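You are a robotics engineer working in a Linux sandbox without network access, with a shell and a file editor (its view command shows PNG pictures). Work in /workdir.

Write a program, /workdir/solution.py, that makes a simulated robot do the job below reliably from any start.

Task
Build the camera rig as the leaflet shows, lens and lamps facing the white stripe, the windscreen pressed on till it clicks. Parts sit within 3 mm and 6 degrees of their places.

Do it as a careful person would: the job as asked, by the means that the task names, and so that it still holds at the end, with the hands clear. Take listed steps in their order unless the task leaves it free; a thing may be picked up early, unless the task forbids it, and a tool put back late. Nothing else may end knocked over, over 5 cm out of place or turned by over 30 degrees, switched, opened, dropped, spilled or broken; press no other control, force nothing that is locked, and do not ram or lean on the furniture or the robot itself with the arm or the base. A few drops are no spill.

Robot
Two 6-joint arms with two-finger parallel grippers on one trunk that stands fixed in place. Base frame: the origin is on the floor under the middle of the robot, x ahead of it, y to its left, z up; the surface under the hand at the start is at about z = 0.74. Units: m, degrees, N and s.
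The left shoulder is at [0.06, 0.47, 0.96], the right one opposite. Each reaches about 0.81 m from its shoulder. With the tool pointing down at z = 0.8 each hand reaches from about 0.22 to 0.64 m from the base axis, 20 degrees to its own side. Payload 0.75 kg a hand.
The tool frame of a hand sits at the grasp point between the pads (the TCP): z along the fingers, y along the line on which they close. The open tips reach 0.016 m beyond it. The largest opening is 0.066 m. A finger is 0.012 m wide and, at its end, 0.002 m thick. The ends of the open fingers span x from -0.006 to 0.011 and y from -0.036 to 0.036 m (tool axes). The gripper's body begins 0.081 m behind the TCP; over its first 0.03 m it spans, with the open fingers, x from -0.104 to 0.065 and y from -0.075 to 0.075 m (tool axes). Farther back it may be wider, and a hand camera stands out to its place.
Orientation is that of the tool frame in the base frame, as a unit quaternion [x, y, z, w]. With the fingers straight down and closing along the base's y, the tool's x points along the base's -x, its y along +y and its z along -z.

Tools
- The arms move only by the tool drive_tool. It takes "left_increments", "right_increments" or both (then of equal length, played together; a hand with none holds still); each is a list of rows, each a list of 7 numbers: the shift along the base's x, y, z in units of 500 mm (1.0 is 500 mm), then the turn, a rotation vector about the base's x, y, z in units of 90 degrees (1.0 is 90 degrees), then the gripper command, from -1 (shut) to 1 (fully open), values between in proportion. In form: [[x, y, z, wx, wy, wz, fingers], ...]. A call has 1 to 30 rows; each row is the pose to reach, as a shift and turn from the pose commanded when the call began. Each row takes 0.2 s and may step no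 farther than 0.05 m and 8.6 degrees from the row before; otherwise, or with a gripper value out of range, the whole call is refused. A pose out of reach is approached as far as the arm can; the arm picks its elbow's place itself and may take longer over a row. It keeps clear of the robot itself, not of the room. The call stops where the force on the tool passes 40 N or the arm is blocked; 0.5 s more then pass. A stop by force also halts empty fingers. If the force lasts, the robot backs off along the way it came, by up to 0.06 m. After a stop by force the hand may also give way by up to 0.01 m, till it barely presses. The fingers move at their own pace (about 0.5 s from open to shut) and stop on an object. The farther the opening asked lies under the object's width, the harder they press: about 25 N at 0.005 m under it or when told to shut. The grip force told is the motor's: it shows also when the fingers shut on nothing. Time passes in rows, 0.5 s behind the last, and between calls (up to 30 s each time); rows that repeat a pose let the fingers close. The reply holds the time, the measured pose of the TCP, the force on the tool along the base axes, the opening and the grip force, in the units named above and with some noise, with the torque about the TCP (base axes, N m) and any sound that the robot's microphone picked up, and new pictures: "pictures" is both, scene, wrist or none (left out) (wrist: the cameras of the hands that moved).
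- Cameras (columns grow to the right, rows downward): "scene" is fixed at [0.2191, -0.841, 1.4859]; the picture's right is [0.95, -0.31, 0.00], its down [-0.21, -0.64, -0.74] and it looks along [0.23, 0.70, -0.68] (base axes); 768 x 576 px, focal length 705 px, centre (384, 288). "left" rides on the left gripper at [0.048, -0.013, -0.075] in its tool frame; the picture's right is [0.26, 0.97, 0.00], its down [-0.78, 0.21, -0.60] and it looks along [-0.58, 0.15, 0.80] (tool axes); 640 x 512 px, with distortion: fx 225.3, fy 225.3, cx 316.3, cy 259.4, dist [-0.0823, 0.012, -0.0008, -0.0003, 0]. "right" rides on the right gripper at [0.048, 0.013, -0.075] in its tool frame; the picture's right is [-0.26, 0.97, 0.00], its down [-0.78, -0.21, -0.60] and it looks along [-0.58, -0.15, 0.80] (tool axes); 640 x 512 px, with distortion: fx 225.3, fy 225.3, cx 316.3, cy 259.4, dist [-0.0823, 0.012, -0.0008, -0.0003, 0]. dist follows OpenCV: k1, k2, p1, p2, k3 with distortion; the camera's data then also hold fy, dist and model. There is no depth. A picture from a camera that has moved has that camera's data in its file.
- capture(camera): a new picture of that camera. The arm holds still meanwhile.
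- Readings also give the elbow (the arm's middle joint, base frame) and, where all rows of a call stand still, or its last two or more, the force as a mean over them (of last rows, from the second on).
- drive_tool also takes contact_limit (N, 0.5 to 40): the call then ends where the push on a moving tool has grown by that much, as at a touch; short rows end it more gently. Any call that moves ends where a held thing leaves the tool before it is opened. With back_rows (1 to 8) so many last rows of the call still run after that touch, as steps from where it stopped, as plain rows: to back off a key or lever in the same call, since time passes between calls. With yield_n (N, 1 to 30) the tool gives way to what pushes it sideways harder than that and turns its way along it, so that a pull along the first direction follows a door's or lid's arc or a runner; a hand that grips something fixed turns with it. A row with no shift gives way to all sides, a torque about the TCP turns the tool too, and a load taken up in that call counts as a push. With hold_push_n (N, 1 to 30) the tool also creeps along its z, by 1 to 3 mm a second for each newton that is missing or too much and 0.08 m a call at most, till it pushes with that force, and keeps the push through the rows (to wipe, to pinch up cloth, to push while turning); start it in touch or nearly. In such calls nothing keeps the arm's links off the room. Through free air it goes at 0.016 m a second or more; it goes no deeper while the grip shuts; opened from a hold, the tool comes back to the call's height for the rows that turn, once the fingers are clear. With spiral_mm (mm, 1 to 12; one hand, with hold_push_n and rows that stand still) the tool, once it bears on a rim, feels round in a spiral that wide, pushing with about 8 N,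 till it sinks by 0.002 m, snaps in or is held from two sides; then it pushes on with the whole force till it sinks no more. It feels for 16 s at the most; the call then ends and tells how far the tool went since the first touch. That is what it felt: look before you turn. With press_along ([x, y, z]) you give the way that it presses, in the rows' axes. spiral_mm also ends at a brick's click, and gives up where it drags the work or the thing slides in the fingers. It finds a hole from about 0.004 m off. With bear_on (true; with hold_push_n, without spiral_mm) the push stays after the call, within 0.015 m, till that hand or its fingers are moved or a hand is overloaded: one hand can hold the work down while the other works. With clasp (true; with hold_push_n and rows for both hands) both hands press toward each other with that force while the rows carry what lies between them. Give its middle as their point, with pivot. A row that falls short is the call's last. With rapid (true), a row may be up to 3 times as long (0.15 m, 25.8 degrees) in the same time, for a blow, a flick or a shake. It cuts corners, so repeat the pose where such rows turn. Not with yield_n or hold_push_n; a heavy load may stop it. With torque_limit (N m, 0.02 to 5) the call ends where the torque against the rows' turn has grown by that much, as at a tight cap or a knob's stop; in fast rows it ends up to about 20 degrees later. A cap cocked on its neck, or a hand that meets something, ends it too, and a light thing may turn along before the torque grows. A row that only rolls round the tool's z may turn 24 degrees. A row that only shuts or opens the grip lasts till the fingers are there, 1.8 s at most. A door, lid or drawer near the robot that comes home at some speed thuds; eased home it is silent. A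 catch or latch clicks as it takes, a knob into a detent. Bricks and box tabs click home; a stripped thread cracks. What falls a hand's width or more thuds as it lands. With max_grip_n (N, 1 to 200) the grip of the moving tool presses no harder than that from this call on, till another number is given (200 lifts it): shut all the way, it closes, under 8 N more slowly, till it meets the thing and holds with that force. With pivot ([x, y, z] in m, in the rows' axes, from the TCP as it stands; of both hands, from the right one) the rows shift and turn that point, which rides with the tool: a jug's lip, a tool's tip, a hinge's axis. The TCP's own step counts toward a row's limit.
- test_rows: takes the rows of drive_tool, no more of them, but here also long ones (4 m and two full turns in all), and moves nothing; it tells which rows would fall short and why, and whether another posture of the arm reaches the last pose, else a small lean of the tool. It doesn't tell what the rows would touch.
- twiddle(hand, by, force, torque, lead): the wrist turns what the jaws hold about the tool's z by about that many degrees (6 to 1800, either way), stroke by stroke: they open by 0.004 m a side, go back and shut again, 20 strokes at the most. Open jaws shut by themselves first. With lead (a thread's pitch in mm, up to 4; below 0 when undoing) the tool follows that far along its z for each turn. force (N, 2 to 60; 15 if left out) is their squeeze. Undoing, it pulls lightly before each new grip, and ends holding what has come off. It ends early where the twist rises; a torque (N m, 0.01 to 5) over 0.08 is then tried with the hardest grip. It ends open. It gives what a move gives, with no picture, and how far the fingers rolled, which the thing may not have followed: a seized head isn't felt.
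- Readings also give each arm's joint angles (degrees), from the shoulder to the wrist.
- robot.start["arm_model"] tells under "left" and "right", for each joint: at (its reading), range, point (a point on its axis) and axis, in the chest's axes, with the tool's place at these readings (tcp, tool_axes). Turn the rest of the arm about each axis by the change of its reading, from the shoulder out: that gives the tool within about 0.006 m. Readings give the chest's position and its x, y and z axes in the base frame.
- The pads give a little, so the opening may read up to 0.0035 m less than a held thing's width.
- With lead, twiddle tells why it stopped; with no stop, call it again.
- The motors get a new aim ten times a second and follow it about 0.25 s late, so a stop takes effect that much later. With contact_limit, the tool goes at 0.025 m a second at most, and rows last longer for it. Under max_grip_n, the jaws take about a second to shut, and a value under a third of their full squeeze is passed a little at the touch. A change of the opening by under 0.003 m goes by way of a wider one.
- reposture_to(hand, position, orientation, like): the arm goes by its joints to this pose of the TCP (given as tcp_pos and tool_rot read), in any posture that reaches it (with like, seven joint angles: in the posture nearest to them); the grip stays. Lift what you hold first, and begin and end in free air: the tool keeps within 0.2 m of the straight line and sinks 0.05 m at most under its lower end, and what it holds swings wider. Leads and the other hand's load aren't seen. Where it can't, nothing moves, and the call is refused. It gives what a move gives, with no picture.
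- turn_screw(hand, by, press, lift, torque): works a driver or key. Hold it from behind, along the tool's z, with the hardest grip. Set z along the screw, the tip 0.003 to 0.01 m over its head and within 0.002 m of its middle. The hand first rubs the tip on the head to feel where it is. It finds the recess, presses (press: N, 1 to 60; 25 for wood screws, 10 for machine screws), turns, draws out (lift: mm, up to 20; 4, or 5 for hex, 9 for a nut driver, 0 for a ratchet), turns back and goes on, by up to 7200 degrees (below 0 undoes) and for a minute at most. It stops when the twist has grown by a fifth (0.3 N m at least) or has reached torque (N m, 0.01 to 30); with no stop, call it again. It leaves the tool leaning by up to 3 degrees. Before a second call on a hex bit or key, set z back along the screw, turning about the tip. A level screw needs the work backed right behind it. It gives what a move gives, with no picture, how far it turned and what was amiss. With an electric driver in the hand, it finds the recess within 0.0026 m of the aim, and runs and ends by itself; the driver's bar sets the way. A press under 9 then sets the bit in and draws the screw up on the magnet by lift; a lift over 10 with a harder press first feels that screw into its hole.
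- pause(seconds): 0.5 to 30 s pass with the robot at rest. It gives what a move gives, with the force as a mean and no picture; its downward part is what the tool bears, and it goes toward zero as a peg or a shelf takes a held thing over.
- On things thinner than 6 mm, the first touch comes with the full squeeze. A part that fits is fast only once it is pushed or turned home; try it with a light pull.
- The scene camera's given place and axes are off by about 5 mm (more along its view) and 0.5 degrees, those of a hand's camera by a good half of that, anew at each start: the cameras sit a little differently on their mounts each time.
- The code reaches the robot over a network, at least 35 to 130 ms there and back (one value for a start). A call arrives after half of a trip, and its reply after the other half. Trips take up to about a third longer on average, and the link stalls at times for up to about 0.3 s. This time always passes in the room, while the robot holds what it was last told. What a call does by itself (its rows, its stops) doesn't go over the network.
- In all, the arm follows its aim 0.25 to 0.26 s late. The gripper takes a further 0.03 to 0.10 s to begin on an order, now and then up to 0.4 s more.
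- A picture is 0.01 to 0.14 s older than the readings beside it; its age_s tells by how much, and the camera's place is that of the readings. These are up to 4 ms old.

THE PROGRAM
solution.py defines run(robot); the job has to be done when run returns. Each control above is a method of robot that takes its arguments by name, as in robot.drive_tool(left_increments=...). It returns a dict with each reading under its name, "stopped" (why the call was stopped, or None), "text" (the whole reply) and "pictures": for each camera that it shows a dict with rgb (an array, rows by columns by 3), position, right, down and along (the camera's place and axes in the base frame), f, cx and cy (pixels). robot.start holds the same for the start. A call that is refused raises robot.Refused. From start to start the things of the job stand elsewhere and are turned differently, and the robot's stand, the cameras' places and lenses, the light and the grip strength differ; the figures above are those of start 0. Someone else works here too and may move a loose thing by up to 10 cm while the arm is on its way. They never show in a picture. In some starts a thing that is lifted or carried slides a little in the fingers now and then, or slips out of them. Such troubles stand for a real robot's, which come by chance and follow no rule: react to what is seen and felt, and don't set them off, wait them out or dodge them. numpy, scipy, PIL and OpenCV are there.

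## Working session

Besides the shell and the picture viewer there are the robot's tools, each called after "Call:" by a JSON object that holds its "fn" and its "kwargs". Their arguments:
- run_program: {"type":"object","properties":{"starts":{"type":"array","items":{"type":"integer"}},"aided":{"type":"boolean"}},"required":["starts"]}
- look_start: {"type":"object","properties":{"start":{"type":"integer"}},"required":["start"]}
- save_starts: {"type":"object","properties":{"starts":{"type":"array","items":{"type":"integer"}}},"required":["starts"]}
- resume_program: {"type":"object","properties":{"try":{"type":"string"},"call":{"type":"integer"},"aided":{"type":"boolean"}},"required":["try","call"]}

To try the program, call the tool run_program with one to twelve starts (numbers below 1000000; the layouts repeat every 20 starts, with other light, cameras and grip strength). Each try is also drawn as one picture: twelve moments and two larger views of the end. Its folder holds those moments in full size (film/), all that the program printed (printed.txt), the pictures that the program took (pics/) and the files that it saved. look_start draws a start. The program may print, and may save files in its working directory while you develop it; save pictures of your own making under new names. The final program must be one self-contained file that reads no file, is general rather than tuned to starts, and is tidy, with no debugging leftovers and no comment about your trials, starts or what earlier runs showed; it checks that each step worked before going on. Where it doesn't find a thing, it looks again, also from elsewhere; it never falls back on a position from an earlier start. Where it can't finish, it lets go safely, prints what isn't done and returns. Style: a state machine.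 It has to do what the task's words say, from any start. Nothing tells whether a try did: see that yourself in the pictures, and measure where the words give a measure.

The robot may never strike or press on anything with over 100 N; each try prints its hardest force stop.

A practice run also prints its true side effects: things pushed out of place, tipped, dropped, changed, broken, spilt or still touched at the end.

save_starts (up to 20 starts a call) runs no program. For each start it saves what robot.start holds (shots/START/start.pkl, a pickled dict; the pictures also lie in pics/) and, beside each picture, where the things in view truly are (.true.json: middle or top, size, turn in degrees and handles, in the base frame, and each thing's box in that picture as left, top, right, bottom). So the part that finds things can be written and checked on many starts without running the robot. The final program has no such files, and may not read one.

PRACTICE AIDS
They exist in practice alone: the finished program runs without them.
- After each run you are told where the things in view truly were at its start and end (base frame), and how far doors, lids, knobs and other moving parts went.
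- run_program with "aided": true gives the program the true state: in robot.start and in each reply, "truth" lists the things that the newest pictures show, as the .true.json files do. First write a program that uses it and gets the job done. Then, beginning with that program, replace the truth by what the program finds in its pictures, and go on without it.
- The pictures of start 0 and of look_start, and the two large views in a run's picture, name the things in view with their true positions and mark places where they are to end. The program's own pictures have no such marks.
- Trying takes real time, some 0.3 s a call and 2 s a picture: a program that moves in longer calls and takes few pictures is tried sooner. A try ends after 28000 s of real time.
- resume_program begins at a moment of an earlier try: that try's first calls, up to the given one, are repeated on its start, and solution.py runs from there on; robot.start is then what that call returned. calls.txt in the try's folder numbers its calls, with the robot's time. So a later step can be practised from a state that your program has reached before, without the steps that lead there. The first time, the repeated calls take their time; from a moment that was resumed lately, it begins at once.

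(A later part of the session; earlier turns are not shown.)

```bash
cd /workdir && cat src/g_planner.py
```

```text
# ---------------------------------------------------------------- the leaflet's steps

@dataclass(frozen=True)
class Step:
    name: str
    kind: str
    host: str           # the step whose part takes this one, or the base
    foot: tuple         # where the part's foot ends on the host, in mm
    depth: float        # how far it slides into or over the host, in mm

    @property
    def seat(self):
        return pose(p=np.array(self.foot) * MM)


def both_sides(kind, host, foot, depth):
    return [Step(f"{side} {kind}", kind, host if host == "base" else f"{side} {host}",
                 (sign * foot[0], *foot[1:]), depth) for side, sign in (("left", -1), ("right", 1))]


STEPS = [
    Step("riser", "riser", "base", (0, 0, 14), 8),
    Step("remote", "remote", "base", (85, -30.5, 8), 14),
    Step("camera", "camera", "riser", (0, 0, 25), 11),
    Step("drive", "drive", "camera", (-40, 0, 44), 22),
    Step("camera battery", "battery", "camera", (36, 0, 36), 30),
    Step("holder", "holder", "camera", (0, 0, 52), 14),
    Step("microphone", "microphone", "holder", (0, 0, 18), 16),
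    Step("windscreen", "windscreen", "microphone", (0, 0, 38), 26),
    *both_sides("pole", "base", (135, 0, 6), 16),
    *both_sides("lamp", "pole", (0, 0, 69), 16),
    *both_sides("battery", "lamp", (0, 5, 40), 34),
    *both_sides("filter", "lamp", (0, -11.3, 24), 50)]


# ---------------------------------------------------------------- grasps

FULL_OPENING = 0.066
PAD = np.array([4, 0, 5]) * MM      # middle of what the pads touch, in the tool's axes

# Where the pads may take a part: the axis they close along, its width there, and points (x, y, z, cost), in mm.
GRIPS = {
    "riser": (("y", 38, [(0, 0, 19, 0)]), ("x", 50, [(0, 0, 19, 0)])),
    "remote": (("x", 28, [(0, 0, 40, 0), (0, 0, 28, 0.5)]), ("y", 14, [(0, 0, 24, 2.5)])),
    "camera": (("y", 42, [(x, 0, z, abs(x) / 30) for x, z in ((17, 60), (24, 55), (32, 50))]
                + [(x, 0, z, abs(x) / 30) for x, z in ((-17, 60), (-24, 55), (-32, 50))]),
               ("x", 47, [(0, -38, 35, 4)])),
    "drive": (("y", 10, [(0, 0, 34, 0)]), ("x", 22, [(0, 0, 34, 0)])),
    "battery": (("y", 15, [(0, 0, 41, 0)]), ("x", 33, [(0, 0, 41, 0)])),
    "holder": (("y", 28, [(0, 0, 25, 0)]),),
    "microphone": (("y", 20, [(0, 0, 42, 0)]),),
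    "windscreen": (("y", 36, [(0, 0, 19, 0)]),),
    "pole": (("y", 16, [(0, 0, 58, 0)]),),
    "lamp": (("y", 36, [(0, 0, 55, 0), (-22, 0, 55, 1.5), (22, 0, 55, 1.5)]), ("x", 31.4, [(0, 0, 8, 3)])),
    "filter": (("x", 29.5, [(0, 0, 64, 0)]), ("y", 6, [(0, 0, 65, 0)]))}


@dataclass
class Grasps:
    """Poses of the tool in a part's frame, with the part's width there and a cost."""
    tools: np.ndarray
    widths: np.ndarray
    costs: np.ndarray

    def __getitem__(self, index):
        return Grasps(self.tools[index], self.widths[index], self.costs[index])

    def costing(self, more):
        """Those that stay possible with more costs, the cheapest first."""
        costs = self.costs + more
        return Grasps(self.tools, self.widths, costs)[np.argsort(costs)[:np.isfinite(costs).sum()]]

    def clear_of(self, shape):
        """Those where nothing but the pads meets the part."""
        centres, radii = hand_spheres(self.widths + 4 * MM)
        room = np.min([(box_distance(apply(backed(self.tools, back), centres), shape.boxes) - radii).min(1)
                       for back in (0, 8 * MM, 20 * MM)], 0)
        return self[(room > 1.5 * MM) & (self.widths < FULL_OPENING - 8 * MM)]

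    def skewed(self, axis, angle):
        """The grasps turned off the part's faces to either side; they are good for a short way only."""
        pads = pose(p=apply(self.tools, PAD[None])[:, 0])
        tools = np.concatenate([pads @ pose(turn(axis * side)) @ inv(pads) @ self.tools for side in (angle, -angle)])
        widths = self.widths / np.cos(angle) + 25 * MM * np.tan(angle)
        return Grasps(tools, np.tile(widths, 2), np.tile(self.costs, 2) + angle / (10 * DEG))


def box_distance(points, boxes):
    return np.min([norm((np.abs(points - box.mean(0)) - (box[1] - box[0]) / 2).clip(0)) for box in boxes], 0)


@functools.lru_cache(None)
def grasps_of(kind):
    rows = []
    for axis, width, points in GRIPS[kind]:
        for (*point, cost), lean, flip, short in itertools.product(points, range(-180, 180, 10), (0, 180), (0, 3, 6)):
            R = rot_z(np.pi / 2 * (axis == "x")) @ aimed(0, lean * DEG) @ rot_z(flip * DEG)
            rows.append((pose(R, np.array(point) * MM - R @ (PAD + short * MM * UP)), width * MM, cost + 0.1 * short))
    return Grasps(*map(np.array, zip(*rows))).clear_of(SHAPES[kind])


def turned_alike(shape, place):
    """All poses that look like the given one."""
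    count = shape.symmetry or 24
    return place[..., None, :, :] @ pose(rot_z(np.arange(count) * 2 * np.pi / count))


# ---------------------------------------------------------------- planning

AMPLE = 25 * MM         # clearances beyond this are all alike
STANDOFF = 55 * MM      # from where a grasp is looked at, along the fingers
HOVER = 25 * MM         # from where a seat is looked at, over its mouth
LIFT = 45 * MM
OPEN_BY = 14 * MM       # how much wider than a part the fingers come to it
LET_GO_BY = 7 * MM
STOP_COST = 4.0         # what a stop on the table counts against an awkward grasp
PEDESTAL = np.array([[-0.1, -0.09, -0.13], [0.09, 0.09, 0.05]])


@dataclass
class Way:
    """How a part gets to its seat, or to a stop on the table."""
    cost: float
    hand: str
    tool: np.ndarray
    width: float
    target: np.ndarray
    seats: bool


def cheapest(ways):
    return min((way for way in ways if way and np.isfinite(way.cost)), key=lambda way: way.cost, default=None)


class Planner:
    def __init__(self, world, foreseen=()):
        self.world, self.foreseen, self.ground = world, list(foreseen), np.zeros((0, 2))
        self.fixtures = [PLATFORM] + [PEDESTAL + hand.chain.shoulder for hand in world.hands.values()]

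    def clearance(self, centres, radii, but=()):
        """For each row of spheres, its distance from the table, the robot's stand and the things."""
        points, radii = centres.reshape(-1, 3), np.broadcast_to(radii, centres.shape[:-1]).ravel()
        room = np.minimum(points[:, 2] - TABLE_Z - radii, AMPLE)
        near = points[:, 0] < 0.25
        room[near] = np.minimum(room[near], box_distance(points[near], self.fixtures) - radii[near])
        for body in self.world.bodies + self.foreseen:
            if body not in but:
                near = norm(points - body.middle()) < radii + body.shape.radius + AMPLE
                distance = box_distance(apply(inv(body.place()), points[near]), body.shape.boxes)
                room[near] = np.minimum(room[near], distance - radii[near])
        return room.reshape(centres.shape[:-1]).min(-1)

    def arm_clearance(self, name, tools, q, openings, but=()):
        centres, radii = hand_spheres(openings)
        elbow, wrist = self.world.hands[name].chain.frames(q)[:2]
        forearm = wrist[:, None] + (elbow - wrist)[:, None] * np.array([[0.15], [0.3], [0.45], [0.6]])
        return self.clearance(np.concatenate([apply(tools, centres), forearm], 1), np.r_[radii, [0.04] * 4], but)

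    def posture_cost(self, name, tools):
        """How awkward the poses are for an arm, and their joint readings."""
        hand = self.world.hands[name]
        q = hand.reading_for(tools)
        leeway, lean = hand.chain.leeway(q), np.arccos(-tools[..., 2, 2].clip(-1, 1))
        cost = ((lean / (55 * DEG)) ** 2 + 1.5 * (1 - leeway / (25 * DEG)).clip(0) ** 2
                + 0.3 * (q[..., 5] / np.pi) ** 2 + 0.3 * (q[..., 3] / (np.pi / 2)) ** 2)
        return np.where((leeway > 0) & (lean < 75 * DEG), cost, np.inf), q

    def appraise(self, name, part, place, grasps, open_by, rise):
        """What it costs to take or leave the part at a place, for each grasp and each pose that looks alike."""
        tools = turned_alike(part.shape, place) @ grasps.tools[:, None]
        shape, widths = tools.shape[:2], np.repeat(grasps.widths, tools.shape[1])
        tools = tools.reshape(-1, 4, 4)
        opened = np.minimum(widths + open_by, FULL_OPENING)
        ways = ((tools, opened), (backed(tools, 20 * MM), opened), (backed(tools, STANDOFF), opened),
                (shifted(tools, rise / 2 * UP), widths), (shifted(tools, rise * UP), widths))
        cost, room = self.posture_cost(name, tools)[0], np.full(len(tools), AMPLE)
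        for poses, openings in ways:
            live = np.flatnonzero(np.isfinite(cost))
            posture, q = self.posture_cost(name, poses[live])
            cost[live] = np.maximum(cost[live], posture)
            live, q = live[np.isfinite(posture)], q[np.isfinite(posture)]
            if len(live):
                room[live] = np.minimum(room[live], self.arm_clearance(name, poses[live], q, openings[live], [part]))
            cost[room < 0.8 * MM] = np.inf
        return (cost + 2 * (1 - room / (8 * MM)).clip(0) ** 2).reshape(shape)

    def at_seat(self, name, part, seat, grasps, step):
        """The cost of seating, which grows where the hand's camera looks along the part or up at it."""
        eye = (grasps.tools @ self.world.cameras[name].T)[:, :3, 3]
        slant = np.arctan2(norm(eye[:, :2]), eye[:, 2])
        blind = 2 * (1 - slant / (22 * DEG)).clip(0) + ((slant - 55 * DEG) / (20 * DEG)).clip(0)
        return self.appraise(name, part, seat, grasps, LET_GO_BY, step.depth * MM + HOVER) + blind[:, None]

    def takeable(self, part, grasps):
        """For each hand, those of the grasps that it can take the part in."""
        starts = {}
        for name in HANDS:
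            costs = self.appraise(name, part, part.place(), grasps, OPEN_BY, LIFT)
            alike = turned_alike(part.shape, np.eye(4))[costs.argmin(1)]
            starts[name] = Grasps(alike @ grasps.tools, grasps.widths, grasps.costs).costing(costs.min(1))
        return starts

    def skewed_starts(self, part):
        """Grasps off the part's faces, the least skewed first."""
        for angle in (8 * DEG, 16 * DEG, 25 * DEG):
            yield self.takeable(part, grasps_of(part.kind).skewed(part.place()[2, :3], angle).clear_of(part.shape))

    def pick(self, part, seat, step):
        """The best way to take up a part, with its further way in view; None if there is none."""
        return (self.onward(part, self.takeable(part, grasps_of(part.kind)), seat, step)
                or next(filter(None, (self.stop(part, starts, seat, step) for starts in self.skewed_starts(part))), None))

    def rescue(self, part, base):
        """A way to a stop on the table for a part that can't be reached once the rig has grown; else None."""
        step = next(step for step in reversed(STEPS) if step.kind == part.kind)
        places = {"base": base.place()}
        for other in STEPS:
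            places[other.name] = places[other.host] @ other.seat
        rig = [Body(other.kind, places[other.name]) for other in STEPS[:STEPS.index(step)]]
        later = Planner(self.world, rig)
        if any(len(grasps.costs) for grasps in later.takeable(part, grasps_of(part.kind)).values()):
            return None
        options = itertools.chain([self.takeable(part, grasps_of(part.kind))], self.skewed_starts(part))
        return next(filter(None, (later.stop(part, starts, places[step.name], step) for starts in options)), None)

    def onward(self, part, starts, seat, step):
        """The best way for a part in one of the given grasps: to its seat, or else to a stop on the table."""
        ways = []
        for name, grasps in starts.items():
            if len(grasps.costs):
                costs = self.at_seat(name, part, seat, grasps, step) + grasps.costs[:, None]
                g, k = np.unravel_index(costs.argmin(), costs.shape)
                ways.append(Way(costs[g, k], name, grasps.tools[g], grasps.widths[g],
                                turned_alike(part.shape, seat)[k], True))
        least = min((grasps.costs[0] for grasps in starts.values() if len(grasps.costs)), default=np.inf)
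        if min((way.cost for way in ways), default=np.inf) > least + STOP_COST + 2:
            ways.append(self.stop(part, starts, seat, step))
        return cheapest(ways)

    def free_spots(self, part):
        """Points of the table with room for the part, within the ground that things have stood on, and a cost."""
        corners = [apply(body.place(), box_corners(np.array(body.shape.bounds)))[:, :2]
                   for body in self.world.bodies if body.kind != "leaflet" and body.parent is None]
        hull = ConvexHull(np.concatenate([self.ground, *corners]))
        self.ground = hull.points[hull.vertices]
        spots = table_grid(0.27, 0.66, -0.42, 0.43, 0.02).reshape(-1, 3)
        spots = spots[(spots[:, :2] @ hull.equations[:, :2].T + hull.equations[:, 2]).max(1) < -0.015]
        room = np.min([box_distance(apply(inv(body.place()), spots + 15 * MM * UP), [np.array(body.shape.bounds)])
                       for body in self.world.bodies if body is not part], 0)
        room -= norm(np.diff(part.shape.bounds, axis=0)[0, :2]) / 2
        return spots[room > 6 * MM], 2 * (1 - room[room > 6 * MM] / (30 * MM)).clip(0)

    def stop(self, part, starts, seat, step):
        """The best way by a stop on the table, from where the part can be taken anew; None if there is none."""
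        starts = {name: grasps[:60] for name, grasps in starts.items() if len(grasps.costs)}
        grasps, (spots, crowding) = grasps_of(part.kind), self.free_spots(part)
        ends = {name: grasps.costing(self.at_seat(name, part, seat, grasps, step).min(1))[:60] for name in HANDS}
        ends = {name: grasps for name, grasps in ends.items() if len(grasps.costs)}
        if not (starts and ends and len(spots)):
            return None
        yaws = np.arange(0, 360 / (part.shape.symmetry or 360), 20) * DEG
        for rests in (part.shape.rests()[:1], part.shape.rests()[1:-1]):
            places = (pose(rot_z(yaws), spots[:, None])[:, :, None] @ np.array(rests)).reshape(-1, 4, 4)
            costs = np.repeat(crowding, len(places) // len(spots))
            some = self.world.rng.permutation(len(places))[:4000 // (part.shape.symmetry or 24)]
            way = self.best_stop(part, places[some], costs[some], starts, ends)
            if way:
                return way
        return None

    def best_stop(self, part, places, crowding, starts, ends):
        def rough(name, grasps):
            _, distinct = np.unique(grasps.tools[:, :3, :3].reshape(-1, 9).round(2), axis=0, return_index=True)
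            grasps = grasps[np.sort(distinct)[:12]]
            tools = turned_alike(part.shape, places)[:, None] @ grasps.tools[:, None]
            return (self.posture_cost(name, tools)[0].min(2) + grasps.costs).min(1)

        guess = crowding + sum(np.min([rough(*item) for item in side.items()], 0) for side in (starts, ends))
        ways = []
        for i in np.argsort(guess)[:min(np.isfinite(guess).sum(), 60)]:
            later = min((self.appraise(name, part, places[i], grasps, OPEN_BY, LIFT) + grasps.costs[:, None]).min()
                        for name, grasps in ends.items())
            for name, grasps in starts.items() if np.isfinite(later) else ():
                costs = self.appraise(name, part, places[i], grasps, LET_GO_BY, HOVER) + grasps.costs[:, None]
                g, k = np.unravel_index(costs.argmin(), costs.shape)
                ways.append(Way(costs[g, k] + later + crowding[i] + STOP_COST, name, grasps.tools[g],
                                grasps.widths[g], turned_alike(part.shape, places[i])[k], False))
            if sum(np.isfinite(way.cost) for way in ways) >= 8:
                break
        return cheapest(ways)

    def lookout(self, point, earlier=()):
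        """A hand and joint readings from which its camera has a point in view, away from the earlier eyes."""
        turns = np.array([aimed(heading * DEG, tilt * DEG) @ rot_z((heading - spin) * DEG) for heading, tilt, spin in
                          itertools.product(range(-180, 180, 30), (10, 25, 40), range(-90, 91, 45))])
        tools = np.concatenate([pose(turns, point - turns @ [0, 0, distance]) for distance in (0.14, 0.18, 0.23)])
        offers = []
        for name in HANDS:
            cost, q = self.posture_cost(name, tools)
            live = np.flatnonzero(np.isfinite(cost))
            live = live[self.arm_clearance(name, tools[live], q[live], FULL_OPENING) >= AMPLE] if len(live) else live
            eyes = (tools[live] @ self.world.cameras[name].T)[:, :3, 3]
            cost = cost[live] + 10 * norm(eyes - point) + 0.3 * norm(q[live] - self.world.hands[name].q)
            for eye in earlier:
                cost += 5 * (1 - norm(eyes - eye) / 0.2).clip(0)
            if len(live):
                offers.append((cost.min(), name, q[live[cost.argmin()]]))
        return min(offers, key=lambda offer: offer[0])[1:] if offers else None

    def route(self, name, goal, opening, held=None):
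        """Joint waypoints from where the arm is to the goal that keep clear of everything; None if there are none."""
        hand = self.world.hands[name]

        def room(q):
            tools = hand.true_pose(q)
            arm = self.arm_clearance(name, tools, q, opening, [held])
            if held is None:
                return arm
            corners = np.concatenate([box_corners(box) for box in held.shape.boxes])
            corners = np.r_[corners, (corners[:, None] + corners).reshape(-1, 3)[::3] / 2]
            return np.minimum(arm, self.clearance(apply(tools @ held.T, corners), 0, [held]))

        def raised(q, height):
            up = hand.reading_for(shifted(hand.true_pose(q), height * UP))
            return up if hand.chain.leeway(up) > 0 else q - [0, height / 0.5, 0, 0, 0, 0]

        ends, best = room(np.array([hand.q, goal])), (1 * MM, None)
        for lift_a, lift_b in sorted(itertools.product((0, 0.04, 0.09, 0.15, 0.22), repeat=2), key=sum):
            points = [hand.q] + [raised(hand.q, lift_a)] * (lift_a > 0) + [raised(goal, lift_b)] * (lift_b > 0) + [goal]
            q = resample(hand.chain, points, 0.25)
            tcp = hand.chain.forward(q)[:, :3, 3]
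            excused = np.maximum(AMPLE - ends[0] - 0.3 * norm(tcp - tcp[0]), AMPLE - ends[1] - 0.3 * norm(tcp - tcp[-1]))
            least = (room(q) + excused.clip(0)).min()
            if least > best[0]:
                best = least, points[1:]
            if least > 0.75 * AMPLE:
                break
        return best[1]


def resample(chain, points, pace):
    """Joint vectors along the waypoints, so close that each step is at most `pace` of what a row may take."""
    path = [points[0]]
        fine = np.linspace(a, b, 41)
        T = chain.forward(fine)
        angles = Rotation.from_matrix(T[1:, :3, :3] @ np.swapaxes(T[:-1, :3, :3], 1, 2)).magnitude()
        steps = np.maximum(norm(np.diff(T[:, :3, 3], axis=0)) / 0.05, angles / (8.6 * DEG))
        length = np.r_[0, np.cumsum(np.maximum(steps, np.abs(b - a).max() / 40 / (12 * DEG)) + 1e-9)]
        marks = np.linspace(0, length[-1], int(np.ceil(length[-1] / pace)) + 1)[1:]
        path += list(a + np.outer(np.interp(marks, length, np.linspace(0, 1, 41)), b - a))
```

```bash
cd /workdir && cat src/h_arms.py
```

```text
# ---------------------------------------------------------------- moving the arms

FRICTION = np.array([0.17, 0.78, 0.36, 0.15, 0.2, 0.12]) * DEG       # by how much each joint trails its command
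STIFFNESS = np.array([43.0, 280.0, 227.0, 12.0, 38.0, 10.0])          # N m per radian
TURNING_ERROR, RUNNING_ERROR = 0.12 * DEG, 0.025 * DEG              # of a joint that turns round, or goes on
ROWS_PER_CALL = 20


class Setback(Exception):
    """A step didn't go as planned."""


def eased(chain, path):
    """The path with its last row drawn out, so that the joints don't swing past their aim."""
    twist = gap(*chain.forward(path[-2:]))
    length = norm(twist[:3]) + 0.2 * norm(twist[3:])
    shares = [0.6, 0.88] if length > 20 * MM else [0.75] if length > 7 * MM else []
    return np.r_[path[:-1], path[-2] + np.outer(shares + [1], path[-1] - path[-2])]


class Arm:
    """Turns paths of joint readings into commands that make up for the joints' friction and load."""

    def __init__(self, name, hand):
        self.name, self.hand, self.opening = name, hand, FULL_OPENING
        self.lead = np.zeros(6)     # commanded less read joint angles
        self.play = np.zeros(6)     # the part of the lead that friction takes up

    @property
    def command(self):
        return self.hand.q + self.lead

    def along(self, path, exact=True):
        """Commands for a path; on an exact path a joint that turns round first takes up its play."""
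        q, load, commands = self.hand.q, self.lead - self.play, [self.command]
        for target in path:
            play = np.where(np.abs(target - q) > 0.01 * DEG, np.sign(target - q) * FRICTION, self.play)
            if exact and np.abs(play - self.play).max() > 0.6 * DEG:
                commands.append(q + load + play)
            commands.append(target + load + play)
            q, self.play = target, play
        return eased(self.hand.chain, resample(self.hand.chain, commands, 0.9))[1:]

    def readings(self, tools):
        path = self.hand.reading_for(np.asarray(tools))
        if not (self.hand.chain.leeway(path) > -2.5 * DEG).all():
            raise Setback("out of reach")
        return path

    def line(self, goals, pace):
        """Joint readings along straight lines through poses of the tool, `pace` apart."""
        start, tools = self.hand.place(), []
        for goal in goals:
            twist = gap(goal, start)
            count = int(np.ceil(max(norm(twist[:3]) / pace, norm(twist[3:]) / (6 * DEG), 1)))
            tools += [nudge(start, twist * k / count) for k in range(1, count + 1)]
            start = goal
        return self.readings(tools)

    def fine_step(self, goal, point, ahead, sigma):
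        """Readings that bring the tool near the goal most surely, judged at a point that rides with the tool.

        Joints that would have to turn round, now or for the way ahead, stay put where the others can do without.
        """
        chain, q = self.hand.chain, self.hand.q
        wanted, further = self.readings([goal, shifted(goal, 6 * MM * ahead)]) - q
        further -= wanted
        A = chain.jacobian(q, apply(chain.forward(q), point))
        A[:3] -= np.outer(ahead, ahead) @ A[:3] * (1 - sigma[0] / sigma[2])
        A /= np.r_[[sigma[0]] * 3, sigma[3:]][:, None]
        options = []
        for free in map(np.array, itertools.product((False, True), repeat=6)):
            step = np.zeros(6)
            step[free] = np.linalg.lstsq(A[:, free], A @ wanted, rcond=None)[0]
            now = free * np.where(step * self.play > 0, RUNNING_ERROR, TURNING_ERROR)
            later = (np.where(free, step, self.play) * further < 0) * np.minimum(np.abs(further), TURNING_ERROR)
            options.append((norm(A @ (step - wanted)) ** 2 + (A ** 2).sum(0) @ (now ** 2 + later ** 2), step))
        return q + min(options, key=lambda option: option[0])[1]

    def pushing(self, force, point):
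        """The lead with which the tool pushes with a force at a point that rides with it."""
        chain, q = self.hand.chain, self.hand.q
        torque = chain.jacobian(q, apply(chain.forward(q), point))[:3].T @ force
        return torque / STIFFNESS + np.tanh(torque / (STIFFNESS * FRICTION)) * FRICTION

    def rows(self, commands):
        start, grip = self.hand.chain.forward(self.command), 2 * self.opening / FULL_OPENING - 1
        units = np.repeat([0.5, np.pi / 2], 3)
        return [[*(gap(T, start) / units).tolist(), float(grip)] for T in self.hand.chain.forward(commands)]


class Driver:
    """Plays commands on the robot and keeps the world's readings up to date."""

    def __init__(self, robot, world):
        self.robot, self.world = robot, world
        self.arms = {name: Arm(name, hand) for name, hand in world.hands.items()}

    def play(self, commands, look=False, **options):
        """Plays the commands of one arm or both; for a picture they rest a moment longer."""
        count = max(map(len, commands.values())) + look
        for first in range(0, count, ROWS_PER_CALL):
            numbers = np.arange(first, min(first + ROWS_PER_CALL, count))
            chunk = {self.arms[name]: path[numbers.clip(0, len(path) - 1)] for name, path in commands.items()}
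            reply = self.robot.drive_tool(pictures="wrist" if look and numbers[-1] == count - 1 else "none", **options,
                                          **{arm.name + "_increments": arm.rows(path) for arm, path in chunk.items()})
            self.world.read(reply)
            for arm, path in chunk.items():
                arm.lead = path[-1] - arm.hand.q
                if reply["stopped"]:
                    arm.lead, arm.play = np.zeros((2, 6))
            if reply["stopped"]:
                raise Setback(reply["stopped"])
        return reply

    def travel(self, paths, look=False):
        """Moves through free air, after which an empty hand's lead is all friction."""
        reply = self.play({name: self.arms[name].along(path, False) for name, path in paths.items()}, look)
        for arm in (self.arms[name] for name in paths):
            if arm.opening > 0:
                arm.lead = arm.play.copy()
        return reply

    def slide(self, name, goals, look=False, pace=15 * MM):
        arm = self.arms[name]
        return self.play({name: arm.along(arm.line(goals, pace))}, look)

    def creep(self, name, goal, point, ahead, sigma, look=False):
        arm = self.arms[name]
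        before, target = arm.hand.q, arm.fine_step(goal, point, ahead, sigma)
        reply = self.play({name: arm.along([target])}, look)
        stuck = (arm.hand.q - before) * (target - before) < 0.3 * (target - before) ** 2
        arm.play -= stuck * np.sign(arm.play) * 0.08 * DEG
        return reply

    def push(self, name, force, point, look=False):
        """Pushes with a force, or relaxes the arm if that is zero."""
        arm = self.arms[name]
        lead = arm.pushing(force, point)
        arm.play = lead.clip(-FRICTION, FRICTION)
        return self.play({name: resample(arm.hand.chain, [arm.command, arm.hand.q + lead], 0.25)[1:]}, look)

    def grip(self, name, opening, look=False):
        arm = self.arms[name]
        arm.opening = min(opening, FULL_OPENING)
        return self.play({name: np.array([arm.command] * 2)}, look)
```

```bash
cd /workdir && cat src/i_job.py
```

```text
# ---------------------------------------------------------------- the job

# Poses of the left hand for the first look round (x, y, z, heading, tilt); the right hand mirrors them.
PARKED = (0.30, 0.50, 1.05, 0, 10)
LOOK_ROUND = (PARKED, (0.48, 0.30, 0.95, 25, -30), (0.37, 0.18, 0.94, -20, -17), (0.41, 0.26, 0.96, -22, 17),
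              (0.56, 0.20, 0.95, -7, 33))
SEARCH_POINTS = [(x, y, TABLE_Z) for y in (0.0, 0.22, -0.22, 0.44, -0.44) for x in (0.38, 0.6)]
BESIDE = np.array([[0, 0], [0, 0], [0, 1.2], [0, -1.2], [1.2, 0], [-1.2, 0]]) * MM     # aims of the tries at a mouth
MOST_SETBACKS = 6       # for one step


class State(enum.Enum):
    SURVEY = enum.auto()
    CHOOSE = enum.auto()
    SEARCH = enum.auto()
    APPROACH = enum.auto()
    GRASP = enum.auto()
    CARRY = enum.auto()
    SET_DOWN = enum.auto()
    INSERT = enum.auto()
    PRESS_HOME = enum.auto()
    CHECK = enum.auto()
    RECOVER = enum.auto()
    FINISH = enum.auto()
    DONE = enum.auto()


def least_gap(shape, place, seat):
    """The twist from a seat to a place in the seat's axes, less the turn that leaves the shape alike; and that turn."""
    local, period = inv(seat) @ place, 2 * np.pi / shape.symmetry if shape.symmetry else 1e-9
    alike = pose(rot_z(period * np.round(np.arctan2(local[1, 0] - local[0, 1], local[0, 0] + local[1, 1]) / period)))
    return gap(local @ inv(alike), np.eye(4)), alike


def squared(shape, T):
    """A part's pose in the tool's axes once the pads have centred it and turned it square."""
    closing = T[1, :3] * [1, 1, 0]
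    if shape.symmetry:
        closing[np.abs(closing[:2]).argmin()] = 0
    axis, pads = T[:3, :3] @ unit(closing), pose(p=PAD)
    T = pads @ pose(turn(unit(np.cross(axis, [0, 1, 0])) * np.arccos(min(axis[1], 1)))) @ inv(pads) @ T
    return shifted(T, [0, -T[1, 3], 0])


class Job:
    """The state machine: each state is the method of its name and gives the next state."""

    def __init__(self, robot):
        self.robot, self.world = robot, World(robot.start)
        self.belief, self.planner, self.driver = self.world.belief, Planner(self.world), Driver(robot, self.world)
        self.built, self.setbacks = {}, collections.Counter()
        self.step = self.part = self.way = self.lost_at = None
        self.name, self.views, self.unchecked = "left", [], []

    def run(self):
        state = State.SURVEY
        while state is not State.DONE:
            try:
                state = getattr(self, state.name.lower())()
            except (Setback, self.robot.Refused) as setback:
                print(f"{self.step.name if self.step else 'look round'}: {setback}")
                state = State.DONE if state is State.FINISH else State.RECOVER

    # ---- what is at hand

    @property
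    def hand(self):
        return self.world.hands[self.name]

    @property
    def holding(self):
        return self.part is not None and self.part.parent is self.hand

    @property
    def host(self):
        return self.built[self.step.host]

    @property
    def seat(self):
        return self.host.place() @ self.step.seat

    def loose(self, kind=None):
        return [body for body in self.world.bodies if body.kind in GRIPS and kind in (None, body.kind)
                and body not in self.built.values()]

    # ---- looking

    def see(self, reply, name=None, doubtful=(), calibrate=False):
        """Takes in a hand camera's picture; the last few views are kept for finding things."""
        name = name or self.name
        view = self.world.view(name, reply["pictures"][name], calibrate)
        self.world.observe(view, doubtful)
        return view

    def keep(self, view):
        """Keeps a view for later, with the camera's place as it is now."""
        if view.camera.parent is not None:
            view.camera = self.belief.snapshot(view.camera)
        self.views.append(view)

    def forget_views(self):
        for view in self.views:
            if view.camera not in self.world.cameras.values():
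                self.belief.remove(view.camera)
        self.views = []

    def lose(self, body, view=None):
        """Gives up a thing's place; a picture that should have shown it may show where it is now."""
        self.lost_at = np.r_[body.middle()[:2], TABLE_Z]
        self.setbacks[self.step] += 1
        self.world.remove(body)
        if body is self.part:
            self.part = None
        if view:
            self.keep(view)

    # ---- moving

    def posted(self, name, x, y, z, heading, tilt):
        chain = self.world.hands[name].chain
        return chain.inverse(pose(aimed(-chain.sign * heading * DEG, tilt * DEG), (x, -chain.sign * y, z)))

    def travel(self, name, goal, look=False):
        """Takes an arm to the joint readings, clear of all things; the other arm is parked first."""
        for other in HANDS:
            if other != name:
                self.park(other)
        self.name = name
        return self.follow_route(name, goal, look)

    def follow_route(self, name, goal, look=False):
        path = self.planner.route(name, goal, self.driver.arms[name].opening or self.world.openings[name],
                                  self.part if self.holding else None)
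        if path is None:
            raise Setback("no clear way")
        return self.driver.travel({name: path}, look)

    def park(self, name):
        goal = self.posted(name, *PARKED)
        if np.abs(self.world.hands[name].q - goal).max() > 5 * DEG:
            self.follow_route(name, goal)

    def reading(self, name, tool):
        return self.driver.arms[name].readings([tool])[0]

    def back_off(self, look=False):
        return self.driver.slide(self.name, [backed(self.hand.place(), STANDOFF)], look, 20 * MM)

    def let_go(self):
        """Relaxes the arm, opens the fingers, draws them back and looks at the part."""
        self.driver.push(self.name, np.zeros(3), np.zeros(3))
        self.belief.attach(self.part, self.host if self.way.seats else None)
        self.driver.grip(self.name, self.world.openings[self.name] + LET_GO_BY + 2 * MM)
        self.belief.loosen(self.part, spread(1.0, 2.0))
        return self.see(self.back_off(look=True), doubtful=[self.part])

    # ---- the part in the hand

    def feel_part(self):
        if self.world.openings[self.name] < self.held_width - 4 * MM:
            raise Setback("the part has slipped out")

    def see_held(self, reply, guesses=()):
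        """Takes in a picture with the part in the hand, where it may have slid between the pads."""
        self.feel_part()
        before = self.part.T
        self.belief.loosen(self.part, spread(1.5, 0.2, 1.5, 0.5, 3.0, 0.5))
        view = self.see(reply)
        if view.shares.get(self.part, 0) < GOOD_FIT:
            trials = [self.world.trial(view, self.part.shape, self.hand.place() @ T, spread(5.0, 8.0), [self.part])
                      for T in [before, *guesses] * 2]
            self.part.T = inv(self.hand.place()) @ max(trials, key=lambda trial: trial[0])[1]
            self.belief.loosen(self.part, spread(3.0, 4.0))
            if (self.world.track(view, self.part) or 0) < GOOD_FIT:
                raise Setback("can't see how the part sits in the hand")
        if (np.abs(gap(self.part.T, before)) < spread(1.0, 1.5)).all():
            self.belief.pin(self.part, before, spread(0.5, 0.7))
        return view

    def aim(self, height, beside=(0, 0)):
        """The tool's pose that has the part's foot a height over its seat."""
        alike = least_gap(self.part.shape, self.part.place(), self.seat)[1]
        return self.seat @ pose(p=(*beside, height)) @ alike @ inv(self.part.T)

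    def miss(self):
        """How the part lies against its seat."""
        return least_gap(self.part.shape, self.part.place(), self.seat)[0]

    def creep_to(self, height, beside=(0, 0), look=False, slack=1.2):
        sigma = spread(0.3, 0.3, slack, 0.7, 0.7, 0.6 if self.part.shape.symmetry else 5.0)
        return self.driver.creep(self.name, self.aim(height, beside), self.part.T[:3, 3], -self.seat[:3, 2], sigma, look)

    # ---- states

    def survey(self):
        """Looks round with both hands and finds the things."""
        reply = self.robot.start
        for number, post in enumerate((None,) + LOOK_ROUND):
            if post:
                reply = self.driver.travel({name: [self.posted(name, *post)] for name in HANDS}, look=True)
            for name in HANDS:
                view = self.world.view(name, reply["pictures"][name], calibrate=number < 3)
                self.keep(view)
                if not self.world.of_kind("base"):
                    find_base(self.world, view)
                self.world.observe(view)
            if post is PARKED:
                self.keep(self.world.view("scene", self.robot.capture(camera="scene")["pictures"]["scene"]))
                self.world.observe(self.views[-1])
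        take_stock(self.world, self.views)
        self.forget_views()
        self.unchecked = self.loose()
        return State.CHOOSE

    def choose(self):
        """Picks the next step, its part and the way to take it."""
        self.part = None
        self.step = next((step for step in STEPS if step.name not in self.built), None)
        if self.step is None or self.setbacks[self.step] > MOST_SETBACKS:
            return State.FINISH
        if not self.world.of_kind("base") or not self.world.of_kind("leaflet") or not self.loose(self.step.kind):
            return State.SEARCH
        self.built["base"], = self.world.of_kind("base")
        while self.unchecked:
            self.part = self.unchecked.pop()
            self.way = self.part in self.world.bodies and self.planner.rescue(self.part, self.built["base"])
            if self.way:
                self.rescuing = True
                return State.APPROACH
        self.rescuing = False
        ways = {part: self.planner.pick(part, self.seat, self.step) for part in self.loose(self.step.kind)}
        self.way = cheapest(ways.values())
        if self.way is None:
            for part in ways:
                self.lose(part)
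            raise Setback("no way to take the part")
        self.part = next(part for part, way in ways.items() if way is self.way)
        return State.APPROACH

    def search(self):
        """Looks for what is missing: in the last picture, around where it was, then all over the table."""
        points = ([] if self.lost_at is None else [self.lost_at] * 3) + SEARCH_POINTS
        for point in [None] + points:
            if point is not None:
                lookout = self.planner.lookout(np.array(point), [view.camera.place()[:3, 3] for view in self.views])
                if lookout is None:
                    continue
                self.keep(self.see(self.travel(*lookout, look=True)))
            missing = take_stock(self.world, self.views[-3:]) if self.views else STOCK
            if "base" not in missing and "leaflet" not in missing and self.loose(self.step.kind):
                self.forget_views()
                return State.CHOOSE
        self.forget_views()
        self.setbacks[self.step] += MOST_SETBACKS // 2
        raise Setback("the part isn't to be seen")

    def approach(self):
        """Brings the open fingers round the part, with a look from afar and one from close by."""
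        part, way = self.part, self.way
        self.driver.arms[way.hand].opening = min(way.width + OPEN_BY, FULL_OPENING)
        planned = part.place()
        reply = self.travel(way.hand, self.reading(way.hand, backed(planned @ way.tool, STANDOFF)), look=True)
        self.belief.loosen(part, spread(2.0, 2.0, 0.3, 0.3, 0.3, 3.0))
        view = self.see(reply, doubtful=[part], calibrate=True)
        other_way = turned_over(self.world, view, part)
        if other_way is not None:
            self.lose(part)
            adopt(self.world, [view], part.kind, other_way, spread(1.5, 1.5))
            return State.CHOOSE
        if view.shares.get(part, 0) < GOOD_FIT:
            self.lose(part, view)
            return State.SEARCH
        tool = part.place() @ way.tool
        view = self.see(self.driver.slide(way.hand, [backed(tool, STANDOFF - 8 * MM), backed(tool, 12 * MM)], True))
        if view.shares.get(part, 0) < GOOD_FIT:
            self.lose(part, self.see(self.back_off(look=True)))
            return State.SEARCH
        for _ in range(3):
            tool = part.place() @ way.tool
            self.driver.creep(way.hand, tool, PAD, tool[:3, 2], spread(0.5, 0.5, 0.8, 1.0, 1.0, 1.0))
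            if (np.abs(gap(inv(tool) @ self.hand.place(), np.eye(4))) < spread(1.8, 1.2, 1.8, 2.0, 3.0, 2.0)).all():
                break
        return State.GRASP

    def grasp(self):
        """Shuts the fingers, checks the width, lifts the part and looks at how it sits."""
        part, self.origin = self.part, self.part.place()
        self.driver.grip(self.name, 0)
        self.held_width = self.world.openings[self.name]
        if not min(grip[1] for grip in GRIPS[part.kind]) * MM - 4.5 * MM < self.held_width < self.way.width + 3 * MM:
            self.belief.loosen(part, spread(3.0, 3.0, 0.5, 1.0, 1.0, 8.0))
            self.driver.grip(self.name, self.way.width + OPEN_BY)
            raise Setback("the fingers missed the part")
        self.belief.attach(part, self.hand)
        self.belief.loosen(part, spread(0.8, 1.0, 0.8, 1.5, 1.5, 2.0))
        guesses = [squared(part.shape, part.T), part.T]
        part.T = guesses[0]
        self.see_held(self.driver.slide(self.name, [shifted(self.hand.place(), LIFT * UP)], look=True), guesses)
        return State.CARRY

    def carry(self):
        """Plans anew for the grasp as it is, and carries the part over its seat or its stop."""
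        part = self.part
        if not self.rescuing:
            grasp = {self.name: Grasps(inv(part.T)[None], np.array([self.held_width]), np.zeros(1))}
            square = np.abs(part.T[1, :2]).max() > np.cos(7 * DEG) or not part.shape.symmetry
            way = (self.planner.onward if square else self.planner.stop)(part, grasp, self.seat, self.step)
            self.way = way or dataclasses.replace(self.way, target=self.origin, seats=False)
        height = HOVER + self.way.seats * self.step.depth * MM
        tool = shifted(self.way.target, height * UP) @ inv(part.T)
        reply = self.travel(self.name, self.reading(self.name, tool), look=True)
        if self.way.seats and self.host.parent is not None:
            self.belief.loosen(self.host, spread(0.2, 0.7))
        self.see_held(reply)
        return State.INSERT if self.way.seats else State.SET_DOWN

    def set_down(self):
        """Stands the part on the table."""
        part = self.part
        self.driver.slide(self.name, [shifted(self.way.target, h * UP) @ inv(part.T) for h in (12 * MM, -2 * MM)], pace=9 * MM)
        self.driver.push(self.name, -1.5 * UP, part.T[:3, 3])
        view = self.let_go()
        if view.shares.get(part, 0) < GOOD_FIT:
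            self.lose(part, view)
            return State.SEARCH
        self.belief.pin(part, resting(part, TABLE_Z), RESTING * [100, 100, 2, 2, 2, 100])
        return State.CHOOSE

    def insert(self):
        """Lines the part up over the mouth by sight and lets it in; from the rim it looks and tries again."""
        depth = self.step.depth * MM
        self.see_held(self.driver.slide(self.name, [self.aim(depth + 10 * MM)], look=True, pace=10 * MM))
        self.see_held(self.creep_to(depth + 5 * MM, look=True))
        for beside in BESIDE:
            for height in (3.0, 2.0, 1.5):
                miss = self.miss() - np.r_[beside, np.zeros(4)]
                if norm(miss[:2]) < 0.8 * MM and norm(miss[3:]) < 2.5 * DEG and miss[2] < depth + 7 * MM:
                    break
                self.creep_to(min(miss[2], depth + height * MM), beside)
            self.creep_to(depth - 5 * MM, beside, slack=0.8)
            if self.miss()[2] > depth - 3.5 * MM:
                reply = self.driver.push(self.name, -3 * UP, self.part.T[:3, 3], look=True)
                self.see_held(reply)
            if self.miss()[2] < depth - 3.5 * MM:
                return State.PRESS_HOME
            self.driver.push(self.name, np.zeros(3), np.zeros(3))
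            self.see_held(self.driver.slide(self.name, [self.aim(depth + 5 * MM)], look=True))
        raise Setback("the part won't go in")

    def press_home(self):
        """Slides the part down to its seat and presses it there."""
        down = -(self.miss()[2] + 0.5 * MM) * self.seat[:3, 2]
        self.driver.slide(self.name, [shifted(self.hand.place(), down)], pace=8 * MM)
        for force in (3, 7, 12) + (18, 25) * (self.step.kind == "windscreen"):
            reply = self.driver.push(self.name, -force * UP, self.part.T[:3, 3])
            if "click" in reply["text"] or self.step.kind != "windscreen" and self.miss()[2] < 2.5 * MM:
                break
        return State.CHECK

    def check(self):
        """Lets go and makes sure by sight that the part sits in its place."""
        part, view = self.part, self.let_go()
        if view.shares.get(part, 0) < GOOD_FIT:
            print(self.step.name, "not confirmed")
        miss, alike = least_gap(part.shape, part.place(), self.seat)
        if norm(miss[:2]) > 3 * MM or miss[2] > 6 * MM or norm(miss[3:]) > 6 * DEG:
            self.belief.attach(part, None)
            raise Setback("the part isn't in its place")
        part.T = part.T @ inv(alike)
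        self.belief.pin(part, self.step.seat, spread(0.4, 0.4, 3.0, 1.2, 1.2, 1.2))
        self.built[self.step.name] = part
        return State.CHOOSE

    def recover(self):
        """Gets the hand clear after a setback, and goes on unless there were too many."""
        self.setbacks[self.step] += 1
        if self.holding and self.world.openings[self.name] < self.held_width - 4 * MM:
            self.lose(self.part)
            self.driver.arms[self.name].opening = FULL_OPENING
        if self.setbacks[self.step] > MOST_SETBACKS:
            return State.FINISH
        if self.holding:
            self.driver.push(self.name, np.zeros(3), np.zeros(3))
            self.driver.slide(self.name, [shifted(self.hand.place(), HOVER * UP)])
            return State.CARRY
        if self.planner.arm_clearance(self.name, self.hand.place()[None], self.hand.q[None], FULL_OPENING) < AMPLE:
            self.back_off()
        return State.CHOOSE

    def finish(self):
        """Draws the hands clear and tells what isn't done."""
        print("Not done:" if self.step else "The rig is built.", ", ".join(s.name for s in STEPS if s.name not in self.built))
        for name in HANDS:
            self.park(name)
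        return State.DONE


def run(robot):
    Job(robot).run()
```

```bash
cd /workdir && cat devhooks.py build.py after.sh tr.py rp.py sv.py tv.py ed.py
```

```text
import pickle, time, traceback
U = np.repeat([1e3, 1 / DEG], 3)
class Logged:
    def __init__(self, robot):
        self._r = robot; self.Refused = robot.Refused; self.start = robot.start; self.log = []; self.count = {}; self._t = time.time()
        self.n = 0; self.clock = 0
        self._add('start', {}, robot.start)
    def _add(self, name, kw, r):
        d = dict(r); d['pictures'] = {}
        for c, p in (r.get('pictures') or {}).items():
            d['pictures'][c] = {k: v for k, v in p.items() if k != 'rgb'}
            d['pictures'][c]['n'] = self.count[c] = self.count.get(c, -1) + 1
            p['n'] = self.count[c]
        self.clock = r.get('clock', self.clock)
        self.log.append(dict(call=name, kw=kw, reply=d, t=time.time() - self._t))
    def __getattr__(self, name):
        def f(**kw):
            self.n += 1
            try: r = getattr(self._r, name)(**kw)
            except self.Refused as e:
                self.log.append(dict(call=name, kw=kw, refused=str(e))); raise
            self._add(name, kw, r); return r
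        return f
def f1(v): return ' '.join('%.1f' % x for x in v)
STOP_AFTER = None; MAX_CLOCK = 1500; TRACE = []
def hook(job, robot):
    def note(*a): TRACE.append('%d %.0f ' % (robot.n, robot.clock) + ' '.join(map(str, a)))
    for st in State:
        n = st.name.lower()
        if hasattr(job, n):
            def wrapped(f=getattr(job, n), n=n):
                if robot.clock > MAX_CLOCK or STOP_AFTER in job.built and n == 'choose': return State.DONE
                try: r = f()
                except Setback as e: note('SETBACK', n, e); raise
                if n == 'choose' and job.part: note('==', job.step.name, job.part.kind, job.way.hand, 'cost %.1f' % job.way.cost, 'seats' if job.way.seats else 'stop', 'lean %.0f>%.0f' % tuple(np.arccos(-(T @ job.way.tool)[2, 2]) / DEG for T in (job.part.place(), job.way.target)), 'w %.0f' % (job.way.width * 1e3))
                else: note(n, '->', r.name)
                return r
            setattr(job, n, wrapped)
    def status():
        if job.part is None or job.part not in job.world.bodies or not job.way: return ''
        if job.holding and job.way.seats and norm(job.miss()[:3]) < .1: return 'miss ' + f1(job.miss() * U)
        if job.holding: return 'inhand ' + f1(gap(job.part.T, inv(job.way.tool)) * U)
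        if job.step and job.part.parent is job.built.get(job.step.host, 0): return 'seat ' + f1(job.miss() * U)
        return 'tool ' + f1(gap(inv(job.part.place() @ job.way.tool) @ job.hand.place(), np.eye(4)) * U)
    play = job.driver.play
    def played(commands, look=False, **kw):
        import sys
        try: r = play(commands, look, **kw)
        finally: robot.log[-1]['lead'] = {n: (a.lead.copy(), a.play.copy()) for n, a in job.driver.arms.items()}
        snd = [l for l in r['text'].split('\n') if 'sound' in l]
        note(' ', sys._getframe(1).f_code.co_name, max(map(len, commands.values())), status(), '| F', f1(r[job.name + '_ft_force']), 'w %.1f' % (r[job.name + '_width'] * 1e3), *snd)
        return r
    job.driver.play = played
    see = job.see
    def seen(reply, *a, **kw):
        v = see(reply, *a, **kw)
        note('    see', job.name[0] + str(reply['pictures'][job.name].get('n')), status(), '|', ' '.join('%s%d' % (b.kind[:3], 100 * s) for b, s in v.shares.items() if b is job.part or s < .4 or job.step and b is job.built.get(job.step.host)))
        if ON_SEE: ON_SEE(job, v, robot)
        return v
    job.see = seen
ON_SEE = None
def run(robot):
    robot = Logged(robot)
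    job = Job(robot); hook(job, robot)
    try: job.run()
    except Exception: print(traceback.format_exc()[-900:])
    finally:
        print('clock %.0f calls %d real %.0f cpu %.0f' % (robot.clock, robot.n, time.time() - robot._t, time.process_time()), dict((k.name if k else k, v) for k, v in job.setbacks.items()))
        pickle.dump(robot.log, open('log.pkl', 'wb')); open('trace.txt', 'w').write('\n'.join(TRACE) + '\n')
    return job
"""build.py [dev] : concatenates src/*.py into lib.py (importable) and solution.py"""
import glob,sys
def source(): return ''.join(open(f).read() for f in sorted(glob.glob('/workdir/src/[a-z]_*.py')))
if __name__=='__main__':
    s=source(); open('/workdir/lib.py','w').write(s)
    if len(sys.argv)>1:
        if sys.argv[1]=='dev': s+='\n\n'+open('/workdir/devhooks.py').read()+'\n'+'\n'.join(sys.argv[2:])+'\n'
        open('/workdir/solution.py','w').write(s)
#!/bin/bash
# after.sh : copies solution.py into the newest run's folders and prints their compact traces
cd /workdir; n=$(ls runs | sort | tail -1 | cut -c1-3)
for d in runs/${n}_*; do [ -f $d/prog.py ] || cp solution.py $d/prog.py; echo "## $d"; [ "$1" = q ] || python tr.py $(basename $d); done
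"""tr.py RUN [from to] : compact trace; with call numbers the full lines"""
import sys,glob,re
L=open(glob.glob(f'runs/{sys.argv[1]}*/trace.txt')[0]).read().split('\n')[:-1]
if len(sys.argv)>2:
    for l in L:
        if int(sys.argv[2])<=int(l.split()[0])<=int(sys.argv[3]): print(re.sub(r' +',' ',l).replace('-0.0','0').replace(' 0.0',' 0'))
else:
    out=''
    for l in L:
        w=l.split()
        if w[2]=='==': out+='\n'+' '.join(w[:2]+w[3:])+' :'
        elif w[2]=='SETBACK': out+=' !!['+w[0]+' '+' '.join(w[4:])[:60]+']'
        elif w[2]=='see':
            m=re.findall(r'([a-z]{3})(\d+)',l.split('|')[1]);k=out.split('\n')[-1].split();kind=k[k.index('cost')-2][:3] if 'cost' in k else ''
            out+=' '+w[3]+'='+('/'.join(v for n,v in m if n==kind) or '-')
        elif w[2] in('creep','push'): out+=' '+w[2][0]+('(click)' if 'click' in l else '')
        elif w[3]=='->' and w[4] in('SEARCH','PRESS_HOME','FINISH'): out+=' '+w[4][:5]+w[0]
        if 'sound' in l and 'click' not in l: out+=' {'+l.split('sound')[1][:30]+'}'
    print(out)
"""rp.py RUN [pics like r18 l3 ...] : replays the run with ITS program (runs/RUN/prog.py), pickles (world, view) at each picture to /tmp/snap/RUN/<pic>.pkl"""
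import sys,os,glob,pickle,importlib.util,copy,numpy as np
from ld import load,rgb
class End(BaseException): pass
class Replay:
    class Refused(Exception): pass
    def __init__(s,run,last=10**6): s.L=load(run);s.i=0;s.last=last;s.start=s.get()
    def get(s):
        if s.i>=len(s.L) or s.i>s.last: raise End
        e=s.L[s.i];s.i+=1
        if 'refused' in e: raise s.Refused(e['refused'])
        r=dict(e['reply']);r['pictures']={c:dict(p,rgb=rgb(p)) for c,p in r['pictures'].items()};return r
    def __getattr__(s,name): return lambda **kw: s.get()
def module(path):
    spec=importlib.util.spec_from_file_location('lib',path);m=importlib.util.module_from_spec(spec);sys.modules['lib']=m;spec.loader.exec_module(m);return m
def dump(job,v,path):
    maps,im=v.maps,v.image;v.maps={};shapes={}
    for b in set(job.world.bodies)|set(v.shares): shapes[b]=b.shape;b.shape=None
    pickle.dump(dict(world=job.world,view=v,part=job.part,step=job.step,way=job.way,built=job.built,name=job.name),open(path,'wb'))
    for b,s in shapes.items(): b.shape=s
    v.maps=maps
if __name__=='__main__':
    run=glob.glob(f'runs/{sys.argv[1]}*')[0];m=module(run+'/prog.py');out='/tmp/snap/'+sys.argv[1];os.makedirs(out,exist_ok=True)
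    R=Replay(run,*map(int,sys.argv[2:]))
    m.ON_SEE=lambda job,v,robot: dump(job,v,'%s/%s%d.pkl'%(out,job.name[0],robot.count[job.name]))
    os.chdir(out)
    for e in R.L:
        for p in e.get('reply',{}).get('pictures',{}).values(): p['file']='/workdir/'+p['file'] if p['file'] else None
    try: m.run(R)
    except End: pass
"""sv.py RUN size zoom pics... -> v/a.png ; a pic with a trailing - has no overlay; size 0 = whole"""
from tv import *
import sys
ims=[];size,z=int(sys.argv[2]),int(sys.argv[3])
for n in sys.argv[4:]:
    d=snap(sys.argv[1],n.rstrip('-'));W,v=d['world'],d['view'];kw=dict(mask=False,bodies=[Body('drive',pose(p=(9,9,9)))]) if n[-1]=='-' else {}
    ims.append(crop(W,v,d['part'],size,z,**kw) if size else draw(W,v,z=z,**kw))
    cv2.putText(ims[-1],n,(4,14),0,.5,(0,255,255),1)
mont(ims,min(len(ims),max(1,1290//ims[0].shape[1])),'v/a.png')
# test helpers on logged runs
import os,time,json,pickle,glob
os.system('python /workdir/build.py')
from lib import *
import lib
from ld import load,rgb
from mont import mont
NAMES={'rig base':'base','camera riser':'riser','video camera':'camera','blue battery':'battery','memory drive':'drive','microphone holder':'holder','pencil microphone':'microphone','shutter remote':'remote','lamp pole':'pole','panel lamp':'lamp','amber filter':'filter','green windscreen':'windscreen'}
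def replies(run):
    L=load(run);out=[]
    for e in L:
        r=e.get('reply')
        if r is None: continue
        for c,p in r['pictures'].items(): p['rgb']=rgb(p) if p['file'] else None
        out.append(r)
    return out
def tpose(t):
    k=NAMES[t['name']];R=rot_z(t['yaw']*DEG);p=np.array([*t['centre'][:2],t['foot_top_z'][0]])
    if k=='camera': p+=R@[0,.015,0]
    return k,pose(R,p)
def truths(R):
    T={}
    for r in R:
        for t in r.get('truth',[]):
            if t['name'] in NAMES and not any(n==t['name'] and norm(np.subtract(c,t['centre']))<.01 for n,c in T): T[(t['name'],tuple(t['centre']))]=t
    B=[tpose(t) for t in T.values() if t['tilt']<5]
    for k,P in list(B):
        if k=='pole':
            n='left rack' if P[1,3]>0.02 else 'right rack';B.append((n,P@pose(p=-np.array(RACK_STOCK[n][0][1])*MM)))
    return B
def draw(W,v,box=None,z=2,mask=True,bodies=None):
    im=(255*(v.rgb[...,::-1]/220.).clip(0,1)**.6).astype(np.uint8)
    if mask: im[v.sight<30]=im[v.sight<30]*[1,.9,.8]+[0,0,25]
    im=cv2.resize(im,None,fx=z,fy=z,interpolation=cv2.INTER_CUBIC)
    for b in bodies or W.bodies:
        o=W.outline(v,b.shape,b.place(),[b])
        if o is None: continue
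        for u in (v.project(o.points)+.5)*z-.5: cv2.circle(im,(int(round(u[0])),int(round(u[1]))),1 if z>2 else 0,(0,0,255) if z>2 else (0,255,0),-1)
    return im if box is None else im[box[1]*z:box[3]*z,box[0]*z:box[2]*z]
U=np.repeat([1e3,1/DEG],3)
def snap(run,pic):
    d=pickle.load(open(f'/tmp/snap/{run}/{pic}.pkl','rb'))
    for b in list(d['world'].bodies)+list(d['view'].shares): b.shape=SHAPES[b.kind]
    v=d['view']
    if not hasattr(v,'sight'): v.sight=d['world'].view(d['name'],dict(rgb=v.rgb,f=v.f,cx=v.centre[0],cy=v.centre[1],dist=v.dist)).sight
    return d
def crop(W,v,b,size=200,z=2,**kw):
    c=v.project(apply(inv(v.camera.place()),b.middle()[None]))[0].round().astype(int);c=c.clip(size//2,np.array(v.size)-size//2)
    return draw(W,v,(c[0]-size//2,c[1]-size//2,c[0]+size//2,c[1]+size//2),z,**kw)
def sub(f,*pairs):
    s=open('src/'+f).read()
    for a,b in zip(pairs[::2],pairs[1::2]):
        assert a in s,(f,a)
        s=s.replace(a,b)
    open('src/'+f,'w').write(s)
def between(f,a,b,new):
    s=open('src/'+f).read();i=s.index(a);j=s.index(b,i) if b else len(s);open('src/'+f,'w').write(s[:i]+new+s[j:])
```

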